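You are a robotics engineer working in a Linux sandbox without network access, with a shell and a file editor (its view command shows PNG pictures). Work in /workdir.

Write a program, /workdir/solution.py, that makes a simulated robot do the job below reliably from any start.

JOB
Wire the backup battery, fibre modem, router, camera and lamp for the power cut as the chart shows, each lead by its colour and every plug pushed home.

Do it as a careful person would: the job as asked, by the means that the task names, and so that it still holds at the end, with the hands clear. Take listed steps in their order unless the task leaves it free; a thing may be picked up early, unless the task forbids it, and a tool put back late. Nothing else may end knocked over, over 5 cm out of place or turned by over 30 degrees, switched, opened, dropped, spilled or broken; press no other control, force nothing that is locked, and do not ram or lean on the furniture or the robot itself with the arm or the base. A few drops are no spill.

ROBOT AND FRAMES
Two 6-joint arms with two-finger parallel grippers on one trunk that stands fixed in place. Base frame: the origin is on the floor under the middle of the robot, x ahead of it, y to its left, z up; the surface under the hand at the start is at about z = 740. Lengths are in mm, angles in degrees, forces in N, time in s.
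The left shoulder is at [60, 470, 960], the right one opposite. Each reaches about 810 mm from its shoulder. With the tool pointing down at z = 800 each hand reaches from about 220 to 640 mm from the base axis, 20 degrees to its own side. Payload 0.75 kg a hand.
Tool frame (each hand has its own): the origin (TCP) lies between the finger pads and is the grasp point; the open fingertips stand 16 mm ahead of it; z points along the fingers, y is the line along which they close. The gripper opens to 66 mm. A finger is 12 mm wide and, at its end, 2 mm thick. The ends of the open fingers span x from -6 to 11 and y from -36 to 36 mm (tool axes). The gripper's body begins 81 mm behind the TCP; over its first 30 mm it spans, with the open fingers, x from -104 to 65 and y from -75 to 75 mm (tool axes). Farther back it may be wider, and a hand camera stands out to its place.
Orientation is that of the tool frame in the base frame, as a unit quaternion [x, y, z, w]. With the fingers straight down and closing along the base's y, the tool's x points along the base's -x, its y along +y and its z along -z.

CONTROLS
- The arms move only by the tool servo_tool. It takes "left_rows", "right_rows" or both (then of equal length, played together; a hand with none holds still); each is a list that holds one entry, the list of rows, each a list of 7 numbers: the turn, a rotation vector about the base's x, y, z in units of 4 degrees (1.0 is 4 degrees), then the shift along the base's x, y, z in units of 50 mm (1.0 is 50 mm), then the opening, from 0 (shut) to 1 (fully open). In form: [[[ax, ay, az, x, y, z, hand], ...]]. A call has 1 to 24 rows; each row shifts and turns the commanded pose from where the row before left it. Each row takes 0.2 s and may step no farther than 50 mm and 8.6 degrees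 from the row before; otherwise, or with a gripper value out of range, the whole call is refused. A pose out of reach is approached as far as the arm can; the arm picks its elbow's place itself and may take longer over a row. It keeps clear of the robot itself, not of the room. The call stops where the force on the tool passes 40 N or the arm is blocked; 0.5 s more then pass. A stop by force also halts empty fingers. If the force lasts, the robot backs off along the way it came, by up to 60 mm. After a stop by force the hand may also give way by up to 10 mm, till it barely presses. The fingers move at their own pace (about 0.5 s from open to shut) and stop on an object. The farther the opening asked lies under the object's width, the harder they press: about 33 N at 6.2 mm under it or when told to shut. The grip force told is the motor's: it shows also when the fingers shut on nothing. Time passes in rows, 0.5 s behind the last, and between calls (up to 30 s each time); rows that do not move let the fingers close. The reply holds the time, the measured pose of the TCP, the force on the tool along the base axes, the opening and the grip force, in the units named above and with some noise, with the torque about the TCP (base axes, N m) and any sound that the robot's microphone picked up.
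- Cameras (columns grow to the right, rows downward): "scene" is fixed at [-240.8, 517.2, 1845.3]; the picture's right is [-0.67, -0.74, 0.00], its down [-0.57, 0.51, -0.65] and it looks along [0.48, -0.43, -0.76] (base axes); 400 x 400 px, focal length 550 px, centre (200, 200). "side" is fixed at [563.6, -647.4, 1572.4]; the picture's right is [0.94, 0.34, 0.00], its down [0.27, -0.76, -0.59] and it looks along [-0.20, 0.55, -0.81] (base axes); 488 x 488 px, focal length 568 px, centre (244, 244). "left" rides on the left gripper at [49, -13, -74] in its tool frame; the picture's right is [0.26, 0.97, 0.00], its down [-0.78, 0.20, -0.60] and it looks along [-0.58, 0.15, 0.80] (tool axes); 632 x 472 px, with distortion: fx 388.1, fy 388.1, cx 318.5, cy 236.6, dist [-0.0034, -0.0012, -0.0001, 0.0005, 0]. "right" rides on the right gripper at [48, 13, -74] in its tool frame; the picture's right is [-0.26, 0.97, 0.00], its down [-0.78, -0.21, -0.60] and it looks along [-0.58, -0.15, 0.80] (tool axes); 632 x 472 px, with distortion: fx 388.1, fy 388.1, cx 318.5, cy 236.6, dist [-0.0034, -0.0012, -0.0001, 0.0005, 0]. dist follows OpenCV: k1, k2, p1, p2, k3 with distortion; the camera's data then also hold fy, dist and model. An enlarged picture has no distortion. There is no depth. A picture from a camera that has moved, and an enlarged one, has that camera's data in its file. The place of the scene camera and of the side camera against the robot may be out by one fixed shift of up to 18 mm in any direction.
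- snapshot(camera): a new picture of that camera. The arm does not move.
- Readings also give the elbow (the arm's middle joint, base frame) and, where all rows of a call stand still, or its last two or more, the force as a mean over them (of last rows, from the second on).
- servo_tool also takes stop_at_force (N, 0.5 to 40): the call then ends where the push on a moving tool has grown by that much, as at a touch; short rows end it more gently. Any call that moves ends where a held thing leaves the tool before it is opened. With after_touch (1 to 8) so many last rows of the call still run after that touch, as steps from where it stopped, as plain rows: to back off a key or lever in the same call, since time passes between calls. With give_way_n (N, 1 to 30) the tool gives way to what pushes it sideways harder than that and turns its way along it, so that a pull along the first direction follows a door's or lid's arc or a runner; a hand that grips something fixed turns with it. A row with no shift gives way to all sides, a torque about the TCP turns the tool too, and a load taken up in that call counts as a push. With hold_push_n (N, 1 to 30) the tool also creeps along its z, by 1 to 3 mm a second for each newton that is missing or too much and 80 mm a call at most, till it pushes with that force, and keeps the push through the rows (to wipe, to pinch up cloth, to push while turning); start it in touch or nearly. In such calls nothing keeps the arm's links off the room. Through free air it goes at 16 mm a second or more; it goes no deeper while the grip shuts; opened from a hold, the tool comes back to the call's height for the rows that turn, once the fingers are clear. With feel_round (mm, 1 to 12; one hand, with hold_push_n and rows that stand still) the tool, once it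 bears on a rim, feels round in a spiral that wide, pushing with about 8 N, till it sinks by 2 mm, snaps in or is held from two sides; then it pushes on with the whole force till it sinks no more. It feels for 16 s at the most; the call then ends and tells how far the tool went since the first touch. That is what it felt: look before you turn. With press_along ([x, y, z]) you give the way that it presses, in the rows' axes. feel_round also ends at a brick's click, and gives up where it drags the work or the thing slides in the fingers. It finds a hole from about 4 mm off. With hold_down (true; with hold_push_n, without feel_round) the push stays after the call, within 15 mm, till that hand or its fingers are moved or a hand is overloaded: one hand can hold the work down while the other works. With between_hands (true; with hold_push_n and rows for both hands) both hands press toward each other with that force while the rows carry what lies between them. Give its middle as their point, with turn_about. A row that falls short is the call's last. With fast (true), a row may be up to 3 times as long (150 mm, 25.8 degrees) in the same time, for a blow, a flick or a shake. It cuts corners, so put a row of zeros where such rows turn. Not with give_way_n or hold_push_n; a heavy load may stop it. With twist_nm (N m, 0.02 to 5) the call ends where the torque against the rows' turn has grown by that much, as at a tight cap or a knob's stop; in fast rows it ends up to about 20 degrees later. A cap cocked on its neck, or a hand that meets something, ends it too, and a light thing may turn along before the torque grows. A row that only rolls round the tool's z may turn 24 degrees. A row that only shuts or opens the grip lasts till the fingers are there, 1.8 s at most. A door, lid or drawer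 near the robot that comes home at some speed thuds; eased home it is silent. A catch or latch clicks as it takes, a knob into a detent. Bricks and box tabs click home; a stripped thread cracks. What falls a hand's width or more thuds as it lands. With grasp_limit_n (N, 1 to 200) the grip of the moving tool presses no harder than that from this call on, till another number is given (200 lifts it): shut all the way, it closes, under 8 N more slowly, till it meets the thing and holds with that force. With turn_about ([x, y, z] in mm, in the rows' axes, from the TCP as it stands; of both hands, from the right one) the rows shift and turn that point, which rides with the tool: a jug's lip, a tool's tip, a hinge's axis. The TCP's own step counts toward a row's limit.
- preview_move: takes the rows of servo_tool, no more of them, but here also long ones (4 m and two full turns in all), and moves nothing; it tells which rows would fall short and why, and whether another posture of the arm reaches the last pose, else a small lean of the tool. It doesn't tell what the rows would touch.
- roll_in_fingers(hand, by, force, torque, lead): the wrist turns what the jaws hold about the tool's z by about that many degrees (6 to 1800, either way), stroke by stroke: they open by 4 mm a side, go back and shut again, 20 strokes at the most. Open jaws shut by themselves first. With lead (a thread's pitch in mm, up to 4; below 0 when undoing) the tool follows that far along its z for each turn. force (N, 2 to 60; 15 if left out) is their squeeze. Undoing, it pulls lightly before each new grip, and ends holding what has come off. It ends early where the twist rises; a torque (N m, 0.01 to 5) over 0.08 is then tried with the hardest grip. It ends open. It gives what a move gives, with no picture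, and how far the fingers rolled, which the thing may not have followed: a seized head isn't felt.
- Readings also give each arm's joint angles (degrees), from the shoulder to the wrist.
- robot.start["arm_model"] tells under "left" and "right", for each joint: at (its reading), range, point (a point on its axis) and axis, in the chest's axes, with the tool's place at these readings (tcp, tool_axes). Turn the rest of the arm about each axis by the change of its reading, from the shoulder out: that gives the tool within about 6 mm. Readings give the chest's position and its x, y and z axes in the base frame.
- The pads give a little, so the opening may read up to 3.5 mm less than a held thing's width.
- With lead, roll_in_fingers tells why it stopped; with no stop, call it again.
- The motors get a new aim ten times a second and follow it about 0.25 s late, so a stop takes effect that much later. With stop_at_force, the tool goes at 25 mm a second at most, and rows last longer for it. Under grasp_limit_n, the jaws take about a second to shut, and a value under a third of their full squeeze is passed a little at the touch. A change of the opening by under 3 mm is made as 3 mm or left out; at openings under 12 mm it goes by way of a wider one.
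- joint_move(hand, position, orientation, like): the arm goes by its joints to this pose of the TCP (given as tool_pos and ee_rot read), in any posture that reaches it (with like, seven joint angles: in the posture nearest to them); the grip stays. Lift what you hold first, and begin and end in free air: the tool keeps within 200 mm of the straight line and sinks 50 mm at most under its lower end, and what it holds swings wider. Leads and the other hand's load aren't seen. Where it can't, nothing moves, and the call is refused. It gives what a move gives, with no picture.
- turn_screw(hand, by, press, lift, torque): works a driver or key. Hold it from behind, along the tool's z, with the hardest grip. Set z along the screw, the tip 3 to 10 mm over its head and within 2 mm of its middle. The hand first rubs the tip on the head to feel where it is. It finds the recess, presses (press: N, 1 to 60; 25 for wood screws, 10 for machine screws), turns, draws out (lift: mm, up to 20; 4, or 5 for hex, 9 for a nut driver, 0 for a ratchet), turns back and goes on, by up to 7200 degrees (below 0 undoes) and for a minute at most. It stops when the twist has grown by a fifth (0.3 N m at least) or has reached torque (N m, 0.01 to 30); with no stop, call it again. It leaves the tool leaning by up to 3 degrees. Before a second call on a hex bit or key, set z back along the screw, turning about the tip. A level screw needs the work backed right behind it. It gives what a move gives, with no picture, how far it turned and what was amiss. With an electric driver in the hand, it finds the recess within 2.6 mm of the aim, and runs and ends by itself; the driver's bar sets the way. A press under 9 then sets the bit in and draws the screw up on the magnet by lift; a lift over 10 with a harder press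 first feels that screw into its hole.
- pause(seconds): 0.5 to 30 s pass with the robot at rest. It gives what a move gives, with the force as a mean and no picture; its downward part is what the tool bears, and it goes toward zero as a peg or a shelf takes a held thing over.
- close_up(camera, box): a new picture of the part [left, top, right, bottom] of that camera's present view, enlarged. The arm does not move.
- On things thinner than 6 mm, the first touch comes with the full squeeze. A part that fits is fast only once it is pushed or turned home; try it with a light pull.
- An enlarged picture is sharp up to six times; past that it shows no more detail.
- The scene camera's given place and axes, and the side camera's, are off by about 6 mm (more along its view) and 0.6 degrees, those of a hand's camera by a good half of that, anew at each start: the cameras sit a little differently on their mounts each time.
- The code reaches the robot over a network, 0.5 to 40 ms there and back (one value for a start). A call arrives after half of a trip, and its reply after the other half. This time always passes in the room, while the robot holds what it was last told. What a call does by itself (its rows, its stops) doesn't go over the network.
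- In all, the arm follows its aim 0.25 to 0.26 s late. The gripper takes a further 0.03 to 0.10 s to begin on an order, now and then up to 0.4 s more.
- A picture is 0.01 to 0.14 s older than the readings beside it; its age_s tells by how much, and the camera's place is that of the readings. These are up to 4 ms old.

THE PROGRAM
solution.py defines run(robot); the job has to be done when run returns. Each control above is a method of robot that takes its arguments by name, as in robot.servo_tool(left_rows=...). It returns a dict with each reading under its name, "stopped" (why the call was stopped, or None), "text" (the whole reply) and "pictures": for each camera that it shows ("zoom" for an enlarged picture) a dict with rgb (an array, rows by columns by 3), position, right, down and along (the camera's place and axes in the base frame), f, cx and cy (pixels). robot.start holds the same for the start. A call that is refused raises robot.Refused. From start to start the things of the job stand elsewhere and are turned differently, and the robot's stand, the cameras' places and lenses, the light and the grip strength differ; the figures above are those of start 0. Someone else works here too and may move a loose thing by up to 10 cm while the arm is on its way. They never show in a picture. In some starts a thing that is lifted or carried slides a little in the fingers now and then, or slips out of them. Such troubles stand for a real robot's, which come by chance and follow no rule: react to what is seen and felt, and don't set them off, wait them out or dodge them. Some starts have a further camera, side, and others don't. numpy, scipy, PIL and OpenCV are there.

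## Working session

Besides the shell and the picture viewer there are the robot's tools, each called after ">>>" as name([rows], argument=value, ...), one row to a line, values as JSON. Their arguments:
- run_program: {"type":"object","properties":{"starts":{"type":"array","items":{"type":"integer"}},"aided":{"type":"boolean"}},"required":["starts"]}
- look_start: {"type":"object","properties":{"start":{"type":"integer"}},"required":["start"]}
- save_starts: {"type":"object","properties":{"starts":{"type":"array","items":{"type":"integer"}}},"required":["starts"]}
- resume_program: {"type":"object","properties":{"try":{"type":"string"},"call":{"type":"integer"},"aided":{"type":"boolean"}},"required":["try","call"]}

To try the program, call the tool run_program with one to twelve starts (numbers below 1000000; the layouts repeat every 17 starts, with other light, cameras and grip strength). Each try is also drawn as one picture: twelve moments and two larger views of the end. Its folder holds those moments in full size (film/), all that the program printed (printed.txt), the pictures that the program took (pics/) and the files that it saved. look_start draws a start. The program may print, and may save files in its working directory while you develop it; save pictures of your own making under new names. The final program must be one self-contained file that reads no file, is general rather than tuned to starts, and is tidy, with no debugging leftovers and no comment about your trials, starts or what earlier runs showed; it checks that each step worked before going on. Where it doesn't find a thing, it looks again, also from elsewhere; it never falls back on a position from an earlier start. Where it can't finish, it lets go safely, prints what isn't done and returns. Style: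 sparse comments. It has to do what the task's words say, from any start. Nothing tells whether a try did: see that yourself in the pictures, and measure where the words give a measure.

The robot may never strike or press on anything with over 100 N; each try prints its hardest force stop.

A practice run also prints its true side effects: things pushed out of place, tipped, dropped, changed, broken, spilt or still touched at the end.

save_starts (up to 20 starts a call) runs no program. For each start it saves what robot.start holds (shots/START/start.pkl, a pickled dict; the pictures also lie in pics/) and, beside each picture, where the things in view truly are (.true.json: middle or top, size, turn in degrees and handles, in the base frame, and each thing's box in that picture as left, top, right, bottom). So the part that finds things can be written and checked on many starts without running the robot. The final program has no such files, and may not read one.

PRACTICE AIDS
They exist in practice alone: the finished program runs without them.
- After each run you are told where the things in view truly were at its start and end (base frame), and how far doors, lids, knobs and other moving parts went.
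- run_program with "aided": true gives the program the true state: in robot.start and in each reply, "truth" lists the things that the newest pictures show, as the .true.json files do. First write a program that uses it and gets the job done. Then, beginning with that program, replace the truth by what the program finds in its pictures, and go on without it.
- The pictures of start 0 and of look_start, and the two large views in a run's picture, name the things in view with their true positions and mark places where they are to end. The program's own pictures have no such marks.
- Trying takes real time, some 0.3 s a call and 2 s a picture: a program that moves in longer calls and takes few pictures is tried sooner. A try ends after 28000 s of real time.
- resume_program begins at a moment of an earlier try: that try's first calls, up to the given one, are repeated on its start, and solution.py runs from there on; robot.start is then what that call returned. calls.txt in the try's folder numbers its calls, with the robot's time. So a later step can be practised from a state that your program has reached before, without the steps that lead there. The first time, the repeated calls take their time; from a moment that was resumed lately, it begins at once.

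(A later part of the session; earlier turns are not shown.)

```bash
cd /workdir; wc -l src/*.py; cat src/g_job.py
```

```text
  131 src/a_base.py
  291 src/b_arm.py
  147 src/c_board.py
   58 src/d_space.py
  243 src/e_table.py
  385 src/f_plan.py
  514 src/g_job.py
 1769 total


SEARCH_PLACES = [(270, 150, 15), (270, 80, 15), (270, 220, 15), (330, 120, 15), (250, 20, 12), (230, 150, 5), (270, -40, 12)]
SURVEY_SHIFTS = [(0, 0), (45, 65), (-60, -45), (20, -30), (-30, 30)]
# outward and upward from the middle of a socket; a plug that meets the rim slides the other way
AIM_SHIFTS = [(.2, .35), (.2, .9), (0, -.3), (.8, .4), (-.5, .4), (.2, 1.4)]
STEADY_FORCES, BRIEF_FORCES = (3, 5, 7, 9, 12, 14, 16, 18, 20), (25, 29, 33, 37, 41, 45)
ROCKING = [(1, 0), (1, 1), (0, 1), (-1, 0), (-1, -1), (0, -1)]
# how far ahead of its far plug and how high a lead is held while it is laid down, as shares of its length, and the pitch
LAYING_ARC = [(.06, .97, 70), (.35, .86, 55), (.62, .66, 40), (.82, .4, 22)]
HOME_GAP = 2.2
LOOP_HEIGHT = 95
MOST_STEPS = 70


class Job:
    def __init__(self, robot):
        self.robot = robot
        self.arms = [Arm(robot, side) for side in ('left', 'right')]
        self.board, self.active = Board(self.arms), self.arms[1]
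        self.planner, self.plan, self.unchecked = Planner(self.board), None, []
        self.engaged, self.touched, self.fruitless = False, False, 0

    def travel(self, arm, goal, margin=12., step=35.):
        """Moves through free air, by a detour up and away from the board if the straight way is not clear.
        An empty hand crosses the table above the loops of the plugged leads."""
        def room(tool):
            return clearance(self.board, tool, max(arm.opening, arm.width), arm.load)

        self.use(arm)
        start = arm.tool()
        margin, lowest = min(margin, room(start) - 2, room(goal) - 2), min(start.p[2], goal.p[2]) - 12
        crossing = np.linalg.norm((goal.p - start.p)[:2]) > 70 and not len(arm.load)
        for back, up in ((0, 0), (40, 10), (0, 50), (80, 30), (50, 90), (-40, 50), (110, 70), (0, 140), (90, 160)):
            detour = []
            for pose in start, goal:
                rise = max(up, LOOP_HEIGHT - self.board.pose.local(pose(FINGERTIP))[2]) if crossing else up
                via = pose.shifted(self.board.pose.R @ [-back, 0, rise])
                detour += [via] if rise > 5 and arm.slack(via) > 0 else []
            path = arm.route(detour + [goal], step)
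            if all(tool.p[2] > lowest and room(tool) > margin for tool in map(arm.tool, path)):
                return arm.follow(path)
        raise Trouble(f'no clear way for the {arm.side} arm')

    def park(self, arm):
        arm.opening, rest = FULL_OPENING, Pose([300, 350 * arm.sign, NOMINAL_TABLE + 240], hand_axes(0, 0))
        if self.board.pose is None:
            arm.move(rest)
        else:
            self.travel(arm, rest)

    def use(self, arm):
        if self.active is not arm:
            self.park(self.active)
            self.active = arm

    def find_board(self, arm):
        self.use(arm)
        for x, y, pitch in SEARCH_PLACES:
            arm.move(Pose([x, y * arm.sign, NOMINAL_TABLE + 165], hand_axes(-10 * arm.sign, pitch)))
            view = arm.look()
            if self.board.find(view):
                return view
        raise Trouble(f'the {arm.side} camera does not find the devices')

    def calibration_poses(self, arm, count):
        """Safe poses that look at the sockets, with joint angles as different as can be."""
        random, poses = np.random.default_rng(0), []
        for y, distance, yaw, pitch, roll in random.uniform((-60, 140, -55, -10, -35), (300, 260, 55, 40, 35), (900, 5)):
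            axes = self.board.pose.R @ hand_axes(yaw, pitch, roll)
            pose = arm.aim(self.board.pose([0, y * arm.sign, SOCKET_HEIGHT]), distance, axes, 6)
            sight = self.board.pose.R.T @ pose.R @ arm.mount.R[:, 2]
            if (sight[0] > .6 and sight[2] < -.25 and pose.p[1] * arm.sign > -60 and pose.p[0] > 230 and arm.slack(pose) > 8
                    and pose(hand_points(FULL_OPENING))[:, 2].min() > NOMINAL_TABLE + 50
                    and clearance(self.board, pose, FULL_OPENING) > 35):
                poses.append(pose)
        angles = np.array([arm.solve(pose) for pose in poses]) * [1.5, 2, 1.5, .7, 1.5, .7]
        chosen = [np.linalg.norm(angles - angles.mean(0), axis=1).argmin()]
        while len(chosen) < count:
            chosen.append(np.linalg.norm(angles[:, None] - angles[chosen], axis=2).min(1).argmax())
        order = [chosen.pop(0)]
        while chosen:
            order.append(chosen.pop(np.linalg.norm(angles[chosen] - angles[order[-1]], axis=1).argmin()))
        return [poses[k] for k in order]

    def calibrate(self, arm):
        views = [self.find_board(arm)]
        for pose in self.calibration_poses(arm, 14):
            self.travel(arm, pose, 25)
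            views.append(arm.look())
            self.board.observe(views[-1], 16)
            self.board.adjust()
        for view in views:
            view.update()
            self.board.observe(view, 4)
        self.board.adjust()
        print('rms', np.sqrt(np.mean(self.board.fit.fun[:-52] ** 2)) * .5, len(self.board.sightings), self.board.state)  #D

    def viewpoint(self, target, distance, arms, yaw=0., pitch=-20.):
        """The arm and pose nearest to a wish from which the camera looks down on a target."""
        options = [(abs(turned) / 10 + abs(raised) / 5 + abs(rolled) / 4 + farther * 30 + 2 * (arm is not self.active), arm,
                    arm.aim(target, distance * (1 + farther), hand_axes(yaw + turned, pitch + raised, rolled)))
                   for turned in (0, -15, 15, -30, 30, -50, 50, -90, 90) for raised in (0, 10, 20, 32)
                   for rolled in (0, -15, 15) for farther in (0, .25) for arm in arms]
        best = np.inf, None, None
        for cost, arm, pose in sorted(options, key=lambda option: option[0]):
            if cost >= best[0]:
                break
            slack = arm.slack(pose)
            if (slack > 2 and cost + max(0, 12 - slack) < best[0] and clearance(self.board, pose, FULL_OPENING) > 12
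                    and pose(hand_points(FULL_OPENING))[:, 2].min() > self.board.pose.p[2] + 55):
                best = cost + max(0, 12 - slack), arm, pose
        return best[1:] if best[1] else None

    def look_from(self, station, points=None):
        """Takes a picture from a viewpoint, enlarged to the points if there are any."""
        if station is None:
            raise Trouble('a place cannot be looked at')
        arm, pose = station
        self.use(arm)
        arm.opening = FULL_OPENING
        self.travel(arm, pose, step=42)
        arm.resync()
        return arm.look() if points is None else arm.zoom(points)

    def survey(self, shift):
        """Maps the table in front of the board."""
        def order(station):
            arm, pose = station
            return (0, abs(pose.p[1])) if arm is self.active else (1, -abs(pose.p[1]))

        targets = [self.board.pose([shift[0] - 125, y + shift[1], 0]) for y in range(-410, 401, 135)]
        stations = sorted(filter(None, (self.viewpoint(target, 270, self.arms) for target in targets)), key=order)
        grid = self.board.pose(zone_grid(0))
        whole, nearest = np.full(grid.shape[:2], UNSEEN, np.int8), np.full(grid.shape[:2], np.inf)
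        for station in stations:
            view = self.look_from(station)
            labels, distance = label_table(view, self.board), np.linalg.norm(grid - view.camera.p, axis=-1)
            better = (labels != UNSEEN) & (distance < nearest)
            whole[better], nearest[better] = labels[better], distance[better]
        self.planner.labels = whole
        show_map(self)  #D

    def inspect(self, plan):
        """Looks at a plug from close above, if need be from several sides. Returns the picture and the plug."""
        def merit(fit):
            return fit.score - .08 * (fit.kind != plan.plug.kind) - .08 * (abs(fit.roll) > ASKEW)

        arm, expected = plan.arm, plan.plug
        best, plug = None, expected._replace(score=.33)
        free = [socket for socket in (plan.socket, mate_of(plan.socket)) if socket not in self.board.filled]
        kinds = dict.fromkeys(socket.kind for socket in free)
        for turned, arms in ((0, [arm]), (70, [arm]), (-70, [arm]), (0, self.arms)):
            station = self.viewpoint(expected.pose([-12, 0, 0]), 160, arms, expected.pose.yaw + plan.hold.flip + turned)
            if station and plug.score < .55:
                view = self.look_from(station, expected.pose(corners((-58, 32, -35, 35, 0, 0))))
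                found = find_plugs(label_table(view, self.board, 2.5), plug.colour, self.board)
                guesses = [near for near in found if np.linalg.norm(near.pose.p - expected.pose.p) < 30][:1] + [expected]
                for kind, guess in itertools.product(kinds, guesses):
                    if plug.score < .8 or (abs(plug.roll) > ASKEW and kind != plug.kind):
                        fitted = fit_lying(view, resting(guess, kind=kind), LYING_SPREAD, (6, *FIT_REACHES))
                        if merit(fitted) > merit(plug) + .03:
                            best, plug = view, fitted
        if best is None:
            raise Trouble(f'the {plug.colour} plug is no longer where it was')
        labels = label_table(best, self.board)
        self.planner.labels = np.where(labels == UNSEEN, self.planner.labels, labels)
        return best, plug

    def revise(self, plug):
        plan = self.planner.revised(self.plan, plug)
        if plan is None:
            raise Trouble(f'there is no room to take the {plug.colour} plug')
        self.plan = plan
        print('PLAN', self.robot.calls, self.plan.socket, round(self.plan.cost), self.plan.arm.side, tuple(self.plan.hold), self.plan.spot and self.board.pose.local(self.plan.spot.p), *([self.board.pose.local(self.plan.foot.p), 'LAY'] if self.plan.foot else []))  #D
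        if abs(plug.roll) > ASKEW: print('   ROLL', round(plug.roll), plan.release and round(plan.release.roll))  #D

    def hover(self, plan, above):
        """Brings the open fingers over a plug and measures it from there as well."""
        arm, plug = plan.arm, plan.plug
        arm.opening = opening_for(plug.kind, plan.hold)
        self.travel(arm, backed_off(grasp_pose(plug, plan.hold), 30))
        close = arm.zoom(plug.pose(corners((-KINDS[plug.kind].body[0] - 14, 12, -13, 13, -10, 10))))
        seen = fit_lying(close, plug, HOVER_SPREAD, FIT_REACHES)
        if seen.score < .25:
            raise Trouble(f'the {plug.colour} plug is not where it was')
        if abs(folded(seen.roll - plug.roll)) > ASKEW:
            plug = resting(plug, roll=seen.roll)
        views, doubt = ([above, close], 1) if above.arm is arm else ([close], [1, 1, .35, 1, 1, 1])
        plug = fit_rolled(views, plug, HOVER_SPREAD * doubt, FIT_REACHES)
        return plug if plug.score > .25 else seen

    def close_on(self, plan):
        """Goes down round a plug and shuts. Returns the plug's pose in the tool's frame."""
        arm, plug, tool = plan.arm, plan.plug, grasp_pose(plan.plug, plan.hold)
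        self.engaged = self.touched = True
        arm.move(backed_off(tool, 21))
        arm.glide(FINGERTIP, tool(FINGERTIP), tool.R[:, 2], (15, 10, 6, 3.5, 1.5, 0))
        for _ in range(2):
            if tool.local(arm.tool()(FINGERTIP))[2] < FINGERTIP[2] - 1.5:
                arm.glide(FINGERTIP, tool(FINGERTIP), tool.R[:, 2], [0])
        print('   at grasp', tool.local(arm.tool()(FINGERTIP)) - FINGERTIP, np.degrees(turn_between(tool.R, arm.tool().R)))  #D
        arm.grip(0)
        width = held_width(plug.kind, plan.hold)
        print('   grip', arm.width, width)  #D
        if not (width - 2.9 if on_body(plan.hold) else 1.2) < arm.width < width + 1.5:
            raise Trouble(f'the fingers did not shut on the sides of the {plug.colour} plug')
        lying = arm.tool().inverse() @ plug.pose
        forward, across = unit(lying.R[:, 0] * [1, 0, 1]), np.array([0, np.sign(lying.R[1, 1]), 0])
        in_hand = Pose(lying.p * [1, 0, 1], np.transpose([forward, across, np.cross(forward, across)]))
        arm.load = in_hand(corners((0, KINDS[plug.kind].tip[0], -6, 6, -4, 4)))
        return in_hand

    def pick(self, plan):
        arm, plug, hold = plan.arm, plan.plug, plan.hold
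        in_hand = self.close_on(plan)
        print('   plug at', self.board.pose.local(plug.pose.p), 'in hand', in_hand.p)  #D
        if plan.spot is None and arm.width > held_width(plug.kind, hold):
            self.planner.strikes[plug.colour] = MOST_STRIKES
            raise Trouble(f'the {plug.colour} plug lies askew')
        drawn = arm.tool().shifted(UP * 2 - heading(plug.pose.yaw)[:, 0] * (hold.back + 20))
        if self.planner.covered(plug, hold) and arm.slack(drawn) > 0 and clearance(self.board, drawn, arm.width) > 2:
            print('   DRAWN')  #D
            arm.move(drawn, step=10)
        raised = backed_off(arm.tool(), 30)
        arm.move(raised, raised.shifted(UP * 30), step=15)
        return in_hand

    def dangle(self, arm, in_hand, point, yaw, pitch, step):
        """Moves as near as can be to a wish for where a held plug's cable starts to hang and how the plug points."""
        changes = itertools.product((0, 30, -30), range(0, 330, 20),
                                    (0, -15, 15, -30, 30, -50, 50, -80, 80), (0, -15, 15, -30, 30, 45))
        for dx, dy, turned, raised in sorted(changes, key=lambda change: np.abs(change) @ (1 / np.array([8, 12, 3, 10]))):
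            cable = self.board.pose @ Pose(np.add(point, [dx, dy * arm.sign, 0]), heading(yaw + turned, pitch + raised))
            tool = cable @ Pose([50, 0, 0], np.eye(3)) @ in_hand.inverse()
            if arm.slack(tool) > 7 and clearance(self.board, tool, arm.width) > 20:
                print('   dangle', np.round(point), round(yaw), pitch, (dx, dy, turned, raised))  #D
                return self.travel(arm, tool, step=step)
        raise Trouble(f'the {arm.side} arm cannot lift the lead clear')

    def lay_out(self, plan, in_hand):
        """Draws a lead up and out from under all others, and lays it on top of them without a twist."""
        arm, length = plan.arm, LEAD_LENGTHS[plan.plug.colour] - 45
        start, foot, spot = (self.board.pose.inverse() @ pose for pose in (plan.plug.pose, plan.foot, plan.spot))
        below, inward = np.array([np.clip(start.p[0] - 30, -190, -140), start.p[1], 0]), -90 * arm.sign
        for height, share, pitch in ((170, .15, 20), (length - 90, .4, 45), (length + 50, .6, 60)):
            yaw = np.clip(start.yaw, -90, 90) * (1 - share) + inward * share
            self.dangle(arm, in_hand, below + UP * height, yaw, pitch, 20)
        self.dangle(arm, in_hand, foot.p + UP * (length + 45), inward, 70, 15)
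        self.robot.pause(seconds=4)
        way = spot.p - foot.p
        for ahead, height, pitch in LAYING_ARC:
            point = foot.p + unit(way) * min(ahead * length, np.linalg.norm(way) + 20) + UP * height * length
            self.dangle(arm, in_hand, point, inward, pitch, 14)

    def carry(self, plan, in_hand):
        """Carries a plug toward its socket, over the other leads as far as its cable allows."""
        arm, mate = plan.arm, mate_of(plan.socket)
        start, gate = arm.tool(), gate_pose(arm, self.board.mouth(plan.socket), in_hand)
        for share in (.1, .5, .9):
            tool = start.toward(gate, share)
            tail = tool(in_hand([-35, 0, 0])) - self.board.mouth(mate)([-35, 0, 0])
            room = np.sqrt(max((LEAD_LENGTHS[plan.plug.colour] - 105) ** 2 - tail[:2] @ tail[:2], 0))
            tool = tool.shifted(UP * max((min(room, 130) if mate in self.board.filled else 60) - tail[2], 0))
            if arm.slack(tool) > 3 and clearance(self.board, tool, arm.width, arm.load) > 15:
                self.travel(arm, tool, step=25)

    def let_go(self, arm):
        arm.grip(max(arm.opening, arm.width + 14))
        arm.load, self.engaged, tool = np.zeros((0, 3)), False, arm.tool()
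        for away in (backed_off(tool, 38), backed_off(tool, 25), tool.shifted(UP * 30)):
            if arm.handy(away) and arm.slack(away) > 0:
                return arm.move(away, step=14)

    def lay_down(self, plan):
        arm, tool = plan.arm, grasp_pose(plan.plug._replace(pose=plan.spot, roll=0), plan.release)
        self.travel(arm, backed_off(tool, 30).shifted(UP * 30), step=25)
        arm.move(backed_off(tool, 21), step=15)
        arm.glide(FINGERTIP, tool(FINGERTIP), tool.R[:, 2], (13, 7, 3, .5))
        self.let_go(arm)

    def free_hand(self):
        """After a failed step, lays down what is carried and takes the fingers clear."""
        arm = self.active
        depth, _, height = self.board.pose.local(arm.tool()(FINGERTIP))
        if self.plan and len(arm.load) and arm.width > 1.2 and depth < -35 and height > 12:
            plans = (self.planner.put_at([self.plan], spot) for _, spot in self.planner.spots(self.plan.plug, self.plan.socket))
            for plan in itertools.islice(filter(None, plans), 1):
                try:
                    self.lay_down(plan)
                except Trouble as trouble:
                    print(trouble)
        if self.engaged:
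            self.let_go(arm)

    def line_up(self, plan, in_hand):
        """Brings a held plug before its socket and measures both. Returns the socket's pose and the plug's in the hand."""
        arm, mouth = plan.arm, self.board.mouth(plan.socket)
        self.travel(arm, gate_pose(arm, mouth, in_hand), step=25)
        held = plan.plug._replace(pose=arm.tool() @ in_hand, roll=0)
        view = arm.zoom(np.vstack([held.pose(corners((-36, 10, -12, 12, -9, 9))), mouth(corners((0, 0, -14, 14, -10, 12)))]))
        held = fit_held(view, held)
        print('   held', round(held.score, 2), in_hand.local(view.tool.local(held.pose.p)), np.degrees(turn_between(np.eye(3), in_hand.R.T @ view.tool.R.T @ held.pose.R)))  #D
        in_hand = view.tool.inverse() @ held.pose
        if held.score < .2 or arm.width < 5 or clearance(self.board, mouth @ in_hand.inverse(), arm.width) < -1:
            raise Trouble(f'the {held.colour} plug has slipped')
        place = match_socket(view, plan.socket, mouth, 3)
        print('   socket', None if place is None else mouth.local(place), arm.width)  #D
        return mouth if place is None else Pose(place, mouth.R), in_hand

    def approach(self, plan, mouth, in_hand):
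        """Steers a held plug's tip into the socket's mouth. Returns by how much the command has to lead the joints."""
        arm, length, axis = plan.arm, KINDS[plan.socket.kind].tip[0], mouth.R[:, 0]
        tip, home = in_hand([length, 0, 0]), mouth @ in_hand.inverse()
        for _ in range(3):
            arm.move(home.shifted(-axis * (length + 45)), step=20)
            arm.move(home.shifted(-axis * (length + 22)), step=10)
            error = arm.glide(tip, mouth.p, axis, (15, 10, 7, 4.8, 3.2, 1.7))
            print('   settled', error, mouth.local(arm.tool()(tip)), np.degrees(turn_between(home.R, arm.tool().R)))  #D
            if error < .9:
                break
        lead = .3 * (arm.command - arm.q) + .7 * arm.sag
        arm.glide(tip, mouth.p, axis, (0, -1.5, -3))
        return lead

    def press(self, plan, mouth, in_hand, lead, force, rock=False):
        """Presses a held plug along its socket's axis, or pulls if the force is negative. Returns how deep its tip is.
        The soft arm can give a high force only briefly."""
        def command(newtons, tilt=(0, 0)):
            plug = mouth.varied(np.r_[mouth.local(arm.tool()(in_hand.p))[0] + np.sign(force), 0, 0, 0, tilt])
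            bend = arm.bend(tip, mouth.R[:, 0], newtons, capped=newtons not in BRIEF_FORCES)
            return arm.joints_for(plug @ in_hand.inverse()) + lead + bend

        arm, tip = plan.arm, in_hand([KINDS[plan.socket.kind].tip[0], 0, 0])
        steady, tilts = 12 if force in BRIEF_FORCES else force, ROCKING if rock else []
        try:
            arm.send([(arm.command + command(steady)) / 2] + [command(steady, tilt) for tilt in tilts + [(0, 0)] * 2])
            if force in BRIEF_FORCES:
                arm.send([command(force)] * 2 + [arm.command], fast=True)
        except Trouble:
            if force < 0:
                raise
        print('   push', force, mouth.local(arm.tool()(tip)), np.degrees(turn_between(mouth.R, (arm.tool() @ in_hand).R)), arm.force, arm.width)  #D
        return mouth.local(arm.tool()(tip))[0]

    def push_home(self, plan, mouth, in_hand, lead):
        """Pushes harder and harder till the plug is heard to snap in, then eases off. Tells whether it did.
        Rocking keeps a plug from binding, but makes a round one creep in the fingers."""
        arm, kind, share = plan.arm, KINDS[plan.socket.kind], 0
        arm.heard_snap = False
        for force in STEADY_FORCES + BRIEF_FORCES:
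            rock = force in STEADY_FORCES[3:] and (share < .3 or not kind.round)
            share = self.press(plan, mouth, in_hand, lead, force, rock) / kind.tip[0]
            stuck = force >= 12 and share < .17 or force >= 20 and share < .35
            if arm.heard_snap or stuck or share > 1.3:
                break
        self.press(plan, mouth, in_hand, lead, 0)
        return arm.heard_snap

    def pull_out(self, plan, mouth, in_hand):
        """Pulls harder and harder till the held plug is clear of its socket."""
        for force in range(4, 46, 3):
            if self.press(plan, mouth, in_hand, plan.arm.sag, -force) < -2:
                plan.arm.heard_pop = False
                return plan.arm.move((mouth @ in_hand.inverse()).shifted(mouth.R[:, 0] * -55), step=15)
        raise Trouble(f'the {plan.plug.colour} plug does not come out')

    def plug_in(self, plan, in_hand):
        """Lines a plug up and pushes it home; after each miss it is measured anew and aimed a little differently."""
        for outward, upward in AIM_SHIFTS:
            mouth, in_hand = self.line_up(plan, in_hand)
            mouth = mouth.shifted(mouth.R @ [0, outward * plan.arm.sign, upward])
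            checkpoint(self, plan=plan, mouth=mouth, in_hand=in_hand)  #D
            self.unchecked += [plan.socket] * (plan.socket not in self.unchecked)
            if self.push_home(plan, mouth, in_hand, self.approach(plan, mouth, in_hand)):
                self.board.filled.add(plan.socket)
                return self.let_go(plan.arm)
            self.pull_out(plan, mouth, in_hand)
        raise Trouble(f'the {plan.plug.colour} plug does not go in')

    def grip_in_socket(self, plan):
        self.use(plan.arm)
        self.board.filled.discard(plan.socket)
        self.unchecked.append(plan.socket)
        plan.arm.opening = opening_for(plan.plug.kind, plan.hold)
        self.travel(plan.arm, backed_off(grasp_pose(plan.plug, plan.hold), 35))
        return self.close_on(plan)

    def reseat(self, plug, socket):
        """Takes hold of a plug that is only part way in and pushes it on, or else plugs it in anew."""
        self.plan = plan = cheapest(self.planner.regrips(plug, socket))
        if plan is None:
            raise Trouble(f'there is no room to take the {plug.colour} plug')
        mouth, in_hand = self.board.mouth(socket), self.grip_in_socket(plan)
        if self.push_home(plan, mouth, in_hand, plan.arm.sag):
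            self.board.filled.add(socket)
            return self.let_go(plan.arm)
        self.pull_out(plan, mouth, in_hand)
        self.plug_in(plan, in_hand)

    def plug_at(self, socket):
        """The plug in a socket as seen from above, or None if there is none."""
        mouth, shares = self.board.mouth(socket), []
        guesses = [Plug(0, socket.colour, socket.kind, mouth.varied(np.r_[-out, -yaw / 9, 0, 0, 0, yaw]))
                   for out, yaw in ((0, 0), (6, 0), (0, 12), (0, -12))]
        top = strip(mouth.shifted(UP * KINDS[socket.kind].body[2] / 3), (-20, -11), (.5, 3))
        for yaw, pitch in ((0, -10), (30, 0), (-30, 0)):
            station = self.viewpoint(mouth([-12, 0, 0]), 150, self.arms, yaw, pitch)
            view = self.look_from(station, mouth(corners((-42, 12, -16, 16, -10, 10))))
            plug = guesses[0]
            for guess in guesses:
                if plug.score < .7:
                    plug = max(plug, fit_plug([view], guess, SEATED_SPREAD, (5, 3, 1.5, .8)), key=lambda fit: fit.score)
            if plug.score > .35:
                return plug
            shares.append((colourfulness(view.sample(view.rgb, top), socket.colour, view.wood) > 0).mean())
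            print('   share', shares[-1])  #D
        return guesses[0] if socket in self.board.filled and np.median(shares) > .7 else None

    def check(self, socket):
        """Looks whether a socket's plug is home, and pushes it on if it stands out."""
        plug = self.plug_at(socket)
        print('   gap', plug and -self.board.mouth(socket).local(plug.pose.p)[0], socket.device, socket.label, plug and round(plug.pose.yaw - self.board.pose.yaw))  #D
        if plug is None:
            self.board.filled.discard(socket)
        elif self.board.mouth(socket).local(plug.pose.p)[0] < -HOME_GAP:
            self.reseat(plug, socket)
        else:
            self.board.filled.add(socket)

    def take(self):
        """Takes hold of the planned plug, on the table or in its socket. Returns its pose in the tool's frame."""
        if self.plan.socket in self.board.filled:
            print('PLAN', self.robot.calls, self.plan.socket, round(self.plan.cost), self.plan.arm.side, tuple(self.plan.hold), 'UNPLUG', self.board.pose.local(self.plan.spot.p), self.board.pose.local(self.plan.foot.p))  #D
            in_hand = self.grip_in_socket(self.plan)
            self.pull_out(self.plan, self.board.mouth(self.plan.socket), in_hand)
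            return in_hand
        above, plug = self.inspect(self.plan)
        for _ in range(3):
            self.revise(plug)
            plug = self.hover(self.plan, above)
            if abs(folded(plug.roll - self.plan.plug.roll)) < ASKEW:
                return self.pick(self.plan._replace(plug=plug))
        raise Trouble(f'it is not clear how the {plug.colour} plug lies')

    def next_step(self):
        """Maps the table, then takes one plug to its socket, or it or its whole lead to a better place."""
        self.survey(SURVEY_SHIFTS[self.fruitless % len(SURVEY_SHIFTS)])
        checkpoint(self)  #D
        self.fruitless += 1
        self.plan = self.planner.next_plan()
        if self.plan is None:
            raise Trouble('no loose plug can be taken')
        in_hand, self.fruitless = self.take(), 0
        plan, colour = self.plan, self.plan.plug.colour
        if plan.foot:
            self.lay_out(plan, in_hand)
            self.lay_down(plan)
            self.planner.on_top, self.planner.strikes[colour] = colour, 0
        elif plan.spot:
            self.lay_down(plan)
        else:
            self.carry(plan, in_hand)
            self.planner.on_top = colour
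            self.plug_in(plan, in_hand)
            self.planner.strikes[colour] = 0

    def wire(self):
        """Works till every plug has been seen at home with nothing touched since, or till no more headway is made."""
        for _ in range(5 * MOST_STEPS):
            complete = len(self.board.filled) == len(SOCKETS)
            weary = self.fruitless > 15 or self.planner.steps.total() >= MOST_STEPS
            if self.touched and (complete or weary or self.fruitless > 3 or any(arm.heard_pop for arm in self.arms)):
                doubtful = self.board.filled | set(self.unchecked)
                self.unchecked = [socket for socket in SOCKETS[::self.active.sign] if socket in doubtful]
                self.touched = False
                for arm in self.arms:
                    arm.heard_pop = False
            if not self.unchecked and (complete or weary):
                return
            try:
                self.free_hand()
                self.plan = None
                if self.unchecked:
                    self.check(self.unchecked.pop(0))
                else:
                    self.next_step()
            except (Trouble, self.robot.Refused) as trouble:
                print('TROUBLE', self.robot.calls, end=' ')  #D
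                print(trouble)
                self.planner.setbacks += [self.plan] if self.plan else []

    def finish(self):
        for step in (self.free_hand, lambda: self.park(self.active)):
            try:
                step()
            except (Trouble, self.robot.Refused) as trouble:
                print(trouble)
        for socket in SOCKETS:
            if socket not in self.board.filled or socket in self.unchecked:
                print(f'not done: the {socket.colour} plug for {socket.device} {socket.label}')


def run(robot):
    job = Job(robot)
    try:
        for arm in job.arms:
            job.calibrate(arm)
    except (Trouble, robot.Refused) as trouble:
        print(f'nothing is wired: {trouble}')
        return
    pickle.dump(dict(state=job.board.state, errors=[a.errors for a in job.arms]), open('cal.pkl', 'wb'))  #D
    job.wire()
    job.finish()
```

```bash
cd /workdir; cat src/a_base.py src/b_arm.py
```

```text
"""Wires the backup battery, fibre modem, router, camera and lamp as the chart shows.

Lengths are in mm. Board frame: the origin is on the table under the middle of the
devices' front faces, x leads into the sockets, y runs left along the board, z is up.
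"""
import itertools
from collections import Counter, namedtuple

import cv2
import numpy as np
from scipy.optimize import least_squares, minimize
from scipy.spatial.transform import Rotation

UP = np.array([0., 0., 1.])
NOMINAL_TABLE = 740.
SOCKET_HEIGHT = 40.

# y of the middle, width, depth, height, and the grey of the case and of its lettering
Device = namedtuple('Device', 'y width depth height shade ink')
DEVICES = {
    'FIBRE': Device(318, 100, 80, 68, .95, 0),
    'ROUTER': Device(158, 155, 100, 68, .12, 1),
    'BACKUP': Device(-42, 195, 105, 91, .55, 1),
    'CAMERA': Device(-217, 94, 75, 68, .95, 0),
    'LAMP': Device(-335, 70, 70, 68, .75, 0),
}
Socket = namedtuple('Socket', 'device label y kind colour')
SOCKETS = [
    Socket('FIBRE', 'LAN', 23, 'network', 'yellow'),
    Socket('FIBRE', '9V', -23, 'barrel', 'red'),
    Socket('ROUTER', 'WAN', 46, 'network', 'yellow'),
    Socket('ROUTER', '12V', 0, 'barrel', 'black'),
    Socket('ROUTER', 'LAN', -46, 'network', 'blue'),
    Socket('BACKUP', '9V', 69, 'barrel', 'red'),
    Socket('BACKUP', '12V', 23, 'barrel', 'black'),
    Socket('BACKUP', 'USB A', -23, 'usb-a', 'white'),
    Socket('BACKUP', 'USB B', -69, 'usb-a', 'green'),
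    Socket('CAMERA', 'LAN', 23, 'network', 'blue'),
    Socket('CAMERA', '5V', -23, 'usb-c', 'white'),
    Socket('LAMP', '5V', 0, 'usb-c', 'green'),
]
# body and metal tip as length, width, height; the socket's mouth as width, height
Kind = namedtuple('Kind', 'body tip mouth round')
KINDS = {
    'network': Kind((23, 14, 12), (14, 11.7, 8), (12.7, 9), False),
    'barrel': Kind((24, 12, 12), (10, 5.5, 5.5), (6.5, 6.5), True),
    'usb-a': Kind((23, 17, 10), (10, 12, 4.5), (13, 5.5), False),
    'usb-c': Kind((21, 13, 9), (7, 8.3, 2.6), (9.3, 3.6), False),
}
LEAD_LENGTHS = {'yellow': 390, 'red': 522, 'black': 429, 'blue': 558, 'white': 426, 'green': 475}


def place_of(socket):
    return DEVICES[socket.device].y + socket.y


def mate_of(socket):
    return next(other for other in SOCKETS if other.colour == socket.colour and other != socket)


class Trouble(Exception):
    """A step did not work."""


def turn(vector):
    return Rotation.from_rotvec(vector).as_matrix()


def turn_between(start, end):
    return Rotation.from_matrix(end @ start.T).as_rotvec()


def turn_about(axis, angle):
    x, y, z = axis
    cross = np.array([[0, -z, y], [z, 0, -x], [-y, x, 0]])
    return np.eye(3) + np.sin(angle) * cross + (1 - np.cos(angle)) * cross @ cross


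def angle_about(axis, a, b):
    return np.arctan2(np.linalg.det([axis, a, b]), a @ b - (axis @ a) * (axis @ b))


def heading(yaw, pitch=0., roll=0.):
    """Axes whose x points toward yaw, raised by pitch, and rolled about the level line (degrees)."""
    yaw, pitch, roll = np.radians([yaw, pitch, roll])
    return turn_about(UP, yaw) @ turn_about((1, 0, 0), roll) @ turn_about((0, 1, 0), -pitch)


def hand_axes(yaw, pitch, roll=0.):
    """Fingers down, then raised toward yaw by pitch; the camera looks toward yaw."""
    return heading(yaw, pitch, roll) * [-1, 1, -1]


def folded(roll):
    """A roll within 90 degrees either way; a plug looks the same after half a turn."""
    return (roll + 90) % 180 - 90


def unit(vector):
    return np.asarray(vector) / np.linalg.norm(vector)


class Pose:
    def __init__(self, p, R):
        self.p, self.R = np.asarray(p, float), R

    def __matmul__(self, other):
        return Pose(self(other.p), self.R @ other.R)

    def __call__(self, points):
        return np.asarray(points) @ self.R.T + self.p

    def local(self, points):
        return (np.asarray(points) - self.p) @ self.R

    def inverse(self):
        return Pose(-self.p @ self.R, self.R.T)

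    def shifted(self, step):
        return Pose(self.p + step, self.R)

    def varied(self, change):
        """Shifted along and turned about its own axes (mm, degrees)."""
        return self @ Pose(change[:3], turn(np.radians(change[3:])))

    def toward(self, other, share):
        return Pose(self.p + share * (other.p - self.p), turn(share * turn_between(self.R, other.R)) @ self.R)

    @property
    def yaw(self):
        return np.degrees(np.arctan2(self.R[1, 0], self.R[0, 0]))


JOINTS = [0, 1, 3, 4, 5, 6]
FRICTION = np.radians([.25, .55, .4, .15, .08, .3])
STIFFNESS = np.array([64., 280, 260, 45, 120, 10])
USUAL_SAG, SAG_SPREAD = np.radians([[0, .6, -.9, 0, 0, 0], [1, 1.8, 3.5, 2.7, 2.5, 3.3]])
FULL_OPENING = 66.
MOST_LAG = 68.
# how large the errors tend to be: joint offsets, joint flex under weight, the camera's shift and turn, the shoulder's shift
ARM_ERRORS = np.r_[[3.] * 6, [.001, .3, .3, .5, .5, .001], [6.] * 3, [.4] * 3, [1.5] * 3]


class Arm:
    """One arm, commanded in joint space so that offsets, sag and friction can be made up for."""

    def __init__(self, robot, side):
        self.robot, self.side = robot, side
        self.sign = 1 if side == 'left' else -1
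        start = robot.start
        model, chest = start['arm_model'][side], np.array(start['chest position'])
        self.zero = np.radians(model['at'])[JOINTS]
        self.limits = np.radians(model['range'])[JOINTS]
        self.points = np.array(model['point'])[JOINTS] + chest
        self.axes = np.array([unit(model['axis'][j]) for j in JOINTS])
        self.tool_zero = Pose(model['tcp'] + chest, Rotation.from_matrix(np.array(model['tool_axes']).T).as_matrix())
        self.heard_snap = self.heard_pop = self.stopped = False
        self.read(start)
        picture = start['pictures'][side]
        axes = Rotation.from_matrix(np.transpose([picture[name] for name in ('right', 'down', 'along')])).as_matrix()
        self.rated_mount = self.chain(self.q)[0].inverse() @ Pose(picture['position'], axes)
        self.lens, self.picture_size = lens_of(picture), np.array(picture['rgb'].shape[1::-1])
        self.set_errors(np.zeros(len(ARM_ERRORS)))
        self.command, self.sag, self.opening = self.q.copy(), np.zeros(6), min(self.width, FULL_OPENING)
        self.load = np.zeros((0, 3))

    def set_errors(self, errors):
        self.errors, self.offset, self.flex = errors, np.radians(errors[:6]), np.radians(errors[6:12]) / 300
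        self.mount, self.shoulder_shift = self.rated_mount.varied(errors[12:18]), errors[18:]

    def chain(self, q):
        """The tool's pose and Jacobian."""
        R, t, axes, points = np.eye(3), np.zeros(3), [], []
        for axis, point, angle in zip(self.axes, self.points, q - self.zero):
            axes.append(R @ axis)
            points.append(R @ point + t)
            R = R @ turn_about(axis, angle)
            t = points[-1] - R @ point
        tool = Pose(t, R) @ self.tool_zero
        return tool, np.vstack([np.cross(axes, tool.p - points).T, np.transpose(axes)])

    def solve(self, pose):
        """Joint readings that put the tool at a pose, with the wrist bent down if it can be; None if out of reach."""
        a, (shoulder, elbow, wrist) = self.axes, self.points[[1, 2, 4]]
        reach = pose(self.tool_zero.local(wrist)) - shoulder - self.shoulder_shift
        upper, fore, fingers = shoulder - elbow, wrist - elbow, self.tool_zero.R[:, 2]
        cosine = (upper @ upper + fore @ fore - reach @ reach) / (2 * np.linalg.norm(upper) * np.linalg.norm(fore))
        if abs(cosine) > .995:
            return None
        bend, along = angle_about(a[2], upper, fore), a[3] * np.sign(a[3] @ fore)
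        t0 = angle_about(a[0], wrist - shoulder, reach)
        t2 = np.sign(bend) * np.arccos(cosine) - bend
        t1 = angle_about(a[1], turn_about(a[2], t2) @ fore - upper, turn_about(a[0], -t0) @ reach)
        rest = (turn_about(a[0], t0) @ turn_about(a[1], t1) @ turn_about(a[2], t2)).T @ pose.R @ self.tool_zero.R.T
        tilt = angle_about(a[4], along, fingers)
        for way in (np.sign(tilt), -np.sign(tilt)):
            t4 = way * np.arccos(np.clip(along @ rest @ fingers, -1, 1)) - tilt
            t3 = angle_about(a[3], turn_about(a[4], t4) @ fingers, rest @ fingers)
            t5 = angle_about(a[5], a[4], (turn_about(a[3], t3) @ turn_about(a[4], t4)).T @ rest @ a[4])
            q = (self.zero + [t0, t1, t2, t3, t4, t5] - self.offset + np.pi) % (2 * np.pi) - np.pi
            if abs(q[3]) < np.radians(140):
                return q

    def slack(self, pose):
        """How many degrees a pose keeps from the joints' limits and from a straight elbow or wrist."""
        q = self.solve(pose)
        if q is None:
            return -90.
        room = np.degrees(np.minimum(q - self.limits[:, 0], self.limits[:, 1] - q))
        _, _, elbow, twist, wrist, _ = np.degrees(q)
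        if wrist < 0:
            return min(room.min() - 2, 166 - elbow, -5 - wrist, wrist + 35, 40 - abs(twist), 3)
        return min(room.min() - 2, 158 - elbow, elbow - 20, wrist - 6, 140 - abs(twist))

    def long_way_round(self, start, end):
        """Whether the wrist's limit makes it turn against the short way between two poses."""
        halfway = self.chain((self.solve(start) + self.solve(end)) / 2)[0]
        return np.linalg.norm(turn_between(halfway.R, start.toward(end, .5).R)) > np.pi / 2

    def read(self, reply):
        q = np.radians(reply[self.side + '_joint angles'])[JOINTS]
        tool, jacobian = self.chain(q)
        told = Rotation.from_quat(reply[self.side + '_ee_rot']).as_matrix()
        weight = np.repeat([1 / .08, 1 / .0007], 3)
        miss = np.r_[reply[self.side + '_tool_pos'] - tool.p, turn_between(tool.R, told)] * weight
        self.q = q + np.linalg.lstsq(np.vstack([jacobian * weight[:, None], np.eye(6) / .001]), np.r_[miss, np.zeros(6)])[0]
        sounds = reply.get('text', '').partition('heard:')[2]
        self.force, self.width = np.array(reply[self.side + '_wrist_force']), reply[self.side + '_gripper_width']
        self.heard_snap |= 'snap' in sounds
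        self.heard_pop |= 'pop' in sounds

    def tool(self, q=None, levers=None):
        """Where the tool truly is at these joint readings."""
        q = self.q if q is None else q
        levers = self.chain(q)[1][2] if levers is None else levers
        return self.chain(q + self.offset + self.flex * levers)[0].shifted(self.shoulder_shift)

    def joints_for(self, pose):
        q = self.solve(pose)
        if q is None:
            raise Trouble('a pose is out of reach')
        tool, jacobian = self.tool(q), self.chain(q + self.offset)[1]
        return q + np.linalg.lstsq(jacobian, np.r_[pose.p - tool.p, turn_between(tool.R, pose.R)], rcond=1e-5)[0]

    def between(self, start, end, step, pace=1):
        """Joint angles after start up to end, in steps that fit a row."""
        a, b = self.chain(start)[0], self.chain(end)[0]
        count = int(1 + max(np.linalg.norm(b.p - a.p) / step, np.degrees(np.abs(end - start).sum()) / 16,
                            np.degrees(np.linalg.norm(turn_between(a.R, b.R))) / 6.5) / pace)
        return [start + (end - start) * k / count for k in range(1, count + 1)]

    def route(self, poses, step=35., q=None):
        """A joint path along straight lines through the poses; awkward stretches are bridged by the joints."""
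        path = [self.q if q is None else q]
        start = self.tool(path[0])
        for pose in poses:
            count = int(1 + max(np.linalg.norm(pose.p - start.p) / step, np.linalg.norm(turn_between(start.R, pose.R)) / .11))
            stops = [start.toward(pose, k / count) for k in range(1, count)]
            stops, last = [self.joints_for(stop) for stop in stops if self.slack(stop) > 0], self.joints_for(pose)
            for stop in [stop for stop in stops if np.sign(path[-1][4]) == np.sign(stop[4]) == np.sign(last[4])] + [last]:
                path += self.between(path[-1], stop, step * 1.2)
            start = pose
        return path

    def send(self, commands, fast=False):
        """Plays joint commands as rows; raises Trouble if the arm was held up."""
        commands = [q for a, b in zip([self.command] + commands, commands) for q in self.between(a, b, 45, 3 if fast else 1)]
        for first in range(0, len(commands), 24):
            batch = commands[first:first + 24]
            poses = [self.chain(q)[0] for q in [self.command] + batch]
            rows = np.array([[*np.degrees(turn_between(a.R, b.R)) / 4, *(b.p - a.p) / 50, self.opening / FULL_OPENING]
                             for a, b in zip(poses, poses[1:])])
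            reply = self.robot.servo_tool(**{self.side + '_rows': [rows.round(9).tolist()]}, fast=fast)
            self.read(reply)
            self.command = batch[-1]
            note(self, reply)  #D
            if reply['stopped'] or 'out of reach' in reply['text']:
                self.sag = USUAL_SAG + np.clip(self.sag - USUAL_SAG, -SAG_SPREAD / 3, SAG_SPREAD / 3)
                self.command, self.stopped = self.q + self.sag, True
                raise Trouble(f'the {self.side} arm was held up: {reply["stopped"] or "out of reach"}')

    def handy(self, pose):
        """Whether a pose is in reach without the wrist swinging round."""
        q = self.solve(pose)
        return q is not None and np.abs(q - self.q).max() < np.radians(100)

    def move(self, *poses, step=35.):
        if not all(map(self.handy, poses)):
            raise Trouble(f'the {self.side} wrist would have to swing round')
        self.follow(self.route(poses, step))

    def follow(self, path):
        """Leads each joint by its friction the way it turns, and learns how far it sags."""
        lead, commands = self.command - self.q - self.sag, []
        for before, q in zip(path, path[1:]):
            way = np.sign(q - before) * (np.abs(q - before) > FRICTION * .05)
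            lead = np.where(way, way * FRICTION, lead)
            commands.append(q + self.sag + lead)
        if len(commands) == 1:
            commands.insert(0, (self.command + commands[0]) / 2)
        self.send(commands + commands[-1:])
        moved = (self.q - path[0]) * np.sign(lead) > np.radians([.05, .05, .05, .15, .15, .2])
        self.sag = np.where(moved | (np.abs(self.q - path[0]) > .02), self.command - self.q - lead, self.sag)

    def resync(self):
        """A stop leaves the command only roughly known; in free air a move by the joints sets it exactly."""
        if self.stopped:
            q = self.q  #D
            self.command = self.q + USUAL_SAG
            pose, like = self.chain(self.command)[0], np.insert(np.degrees(self.command), 2, 0)
            self.read(self.robot.joint_move(hand=self.side, position=pose.p.tolist(), like=like.tolist(),
                                            orientation=Rotation.from_matrix(pose.R).as_quat().tolist()))
            print('   resync', np.degrees(self.sag), np.degrees(self.command - self.q), np.degrees(self.q - q))  #D
            self.sag, self.stopped = self.command - self.q, False

    def nudge(self, step):
        """Shifts the command without turning it; the arm follows turns only in coarse steps."""
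        goal, q = self.chain(self.command)[0].shifted(step), self.command
        for _ in range(4):
            tool, jacobian = self.chain(q)
            q = q + np.linalg.solve(jacobian, np.r_[goal.p - tool.p, turn_between(tool.R, goal.R)])
        self.send([q, q])

    def glide(self, point, target, direction, distances):
        """Steers a point on the tool along a line, stopping at these distances from a target. Returns the error across."""
        for distance in distances:
            error = target - self.tool()(point)
            ahead = error @ direction
            advance = np.clip(ahead - distance, .3, 2.2 + .6 * max(distance, 0))
            self.nudge(direction * advance + .7 * (error - ahead * direction))
        return np.linalg.norm(np.cross(target - self.tool()(point), direction))

    def bend(self, point, direction, force, capped=True):
        """How far to command the joints beyond their place to press along a direction through a point on the tool.
        What the soft first joint cannot give is made up by a slight side load."""
        tool, jacobian = self.chain(self.q + self.offset)
        levers = jacobian[:3].T + np.cross(jacobian[3:].T, tool.R @ point)
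        straight, sideways = (levers @ way / 1000 / STIFFNESS for way in (direction * force, np.cross(UP, direction)))
        most = MOST_LAG / max(np.linalg.norm(levers[0]), 610) if capped else np.inf
        return straight - sideways * (straight[0] - np.clip(straight[0], -most, most)) / sideways[0]

    def grip(self, opening):
        self.opening = min(opening, FULL_OPENING)
        self.send([self.command] * 3)

    def look(self):
        return View(self, self.robot.snapshot(camera=self.side)['pictures'][self.side])

    def zoom(self, points):
        """An enlarged picture that holds the points."""
        size = self.picture_size
        pixels = project(self.lens, (self.tool() @ self.mount).local(points))
        share = np.clip((np.ptp(pixels, axis=0) / size).max(), 1 / 6, 1)
        corner = np.clip((pixels.min(0) + pixels.max(0) - share * size) / 2, 0, (1 - share) * size)
        box = np.r_[corner, corner + share * size].round(1).tolist()
        return View(self, self.robot.close_up(camera=self.side, box=box)['pictures']['zoom'])

    def aim(self, target, distance, axes, row=0.):
        """The tool pose from which the camera sees the target; row is its angle above the picture's middle."""
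        ray = self.mount.R @ unit([0, np.tan(np.radians(row)), 1])
        return Pose(target - axes @ (self.mount.p + ray * distance), axes)


FINGER_OUTLINE = np.array([(-1.3, 0, 15.6), (8.4, 0, 15.6), (-1.3, 1.4, 15.6), (8.4, 1.4, 15.6),
                           (-27, 6.5, -58), (-27, 20, -58), (23, 2.5, -58), (23, 34.5, -58), (0, 30, -72)])
Lens = namedtuple('Lens', 'focal centre dist')


def lens_of(picture):
    return Lens(np.array([picture['f'], picture.get('fy', picture['f'])]),
                np.array([picture['cx'], picture['cy']]) - .5, np.array(picture.get('dist', np.zeros(5))))


def project(lens, points):
    k1, k2, p1, p2, k3 = lens.dist
    depth = np.maximum(points[..., 2], 1)
    x, y = points[..., 0] / depth, points[..., 1] / depth
    r2 = np.minimum(x * x + y * y, 3)
    gain = 1 + r2 * (k1 + r2 * (k2 + r2 * k3))
    bent = np.stack([x * gain + 2 * p1 * x * y + p2 * (r2 + 2 * x * x), y * gain + 2 * p2 * x * y + p1 * (r2 + 2 * y * y)], -1)
    return bent * lens.focal + lens.centre


def like_wood(rgb):
    red, green, blue = np.moveaxis(rgb + 8., -1, 0)
    return (red > 1.3 * green) & (red < 2.3 * green) & (green > 1.25 * blue)


class View:
    """A hand camera's picture with the joint readings that it was taken at."""

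    def __init__(self, arm, picture):
        self.arm, self.q, self.rgb = arm, arm.q.copy(), np.ascontiguousarray(picture['rgb'])
        self.lens, self.width, self.levers = lens_of(picture), arm.width, arm.chain(self.q)[1][2]
        self.grey = cv2.cvtColor(self.rgb, cv2.COLOR_RGB2GRAY).astype(np.float32)
        self.wood = np.median(np.r_[self.rgb[like_wood(self.rgb), 0], 80.])
        self.call = getattr(arm.robot, 'calls', 0)  #D
        self.update()

    def update(self):
        self.tool = self.arm.tool(self.q, self.levers)
        self.camera = self.tool @ self.arm.mount

    def pixels(self, points):
        return project(self.lens, self.camera.local(points))

    def sample(self, image, points, outside=0):
        where = self.pixels(points).astype(np.float32)
        return cv2.remap(image, where, None, cv2.INTER_LINEAR, borderValue=outside)

    def scale(self, point, direction):
        """Pixels per mm along a direction."""
        return np.linalg.norm(self.pixels(point + direction) - self.pixels(point))

    def finger_mask(self, margin, sides=(1, -1)):
        """The pixels that the fingers cover, with a margin in mm; side 1 is the finger next to the camera."""
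        mask = np.zeros(self.grey.shape, np.uint8)
        for side in sides:
            finger = (FINGER_OUTLINE[:, None] + corners((-margin, margin) * 3) + [0, self.width / 2, 0]).reshape(-1, 3)
            pixels = project(self.lens._replace(dist=np.zeros(5)), self.arm.mount.local(finger * [1, -side * self.arm.sign, 1]))
            cv2.fillConvexPoly(mask, cv2.convexHull(pixels.round().astype(np.int32)), 1)
        return mask
```

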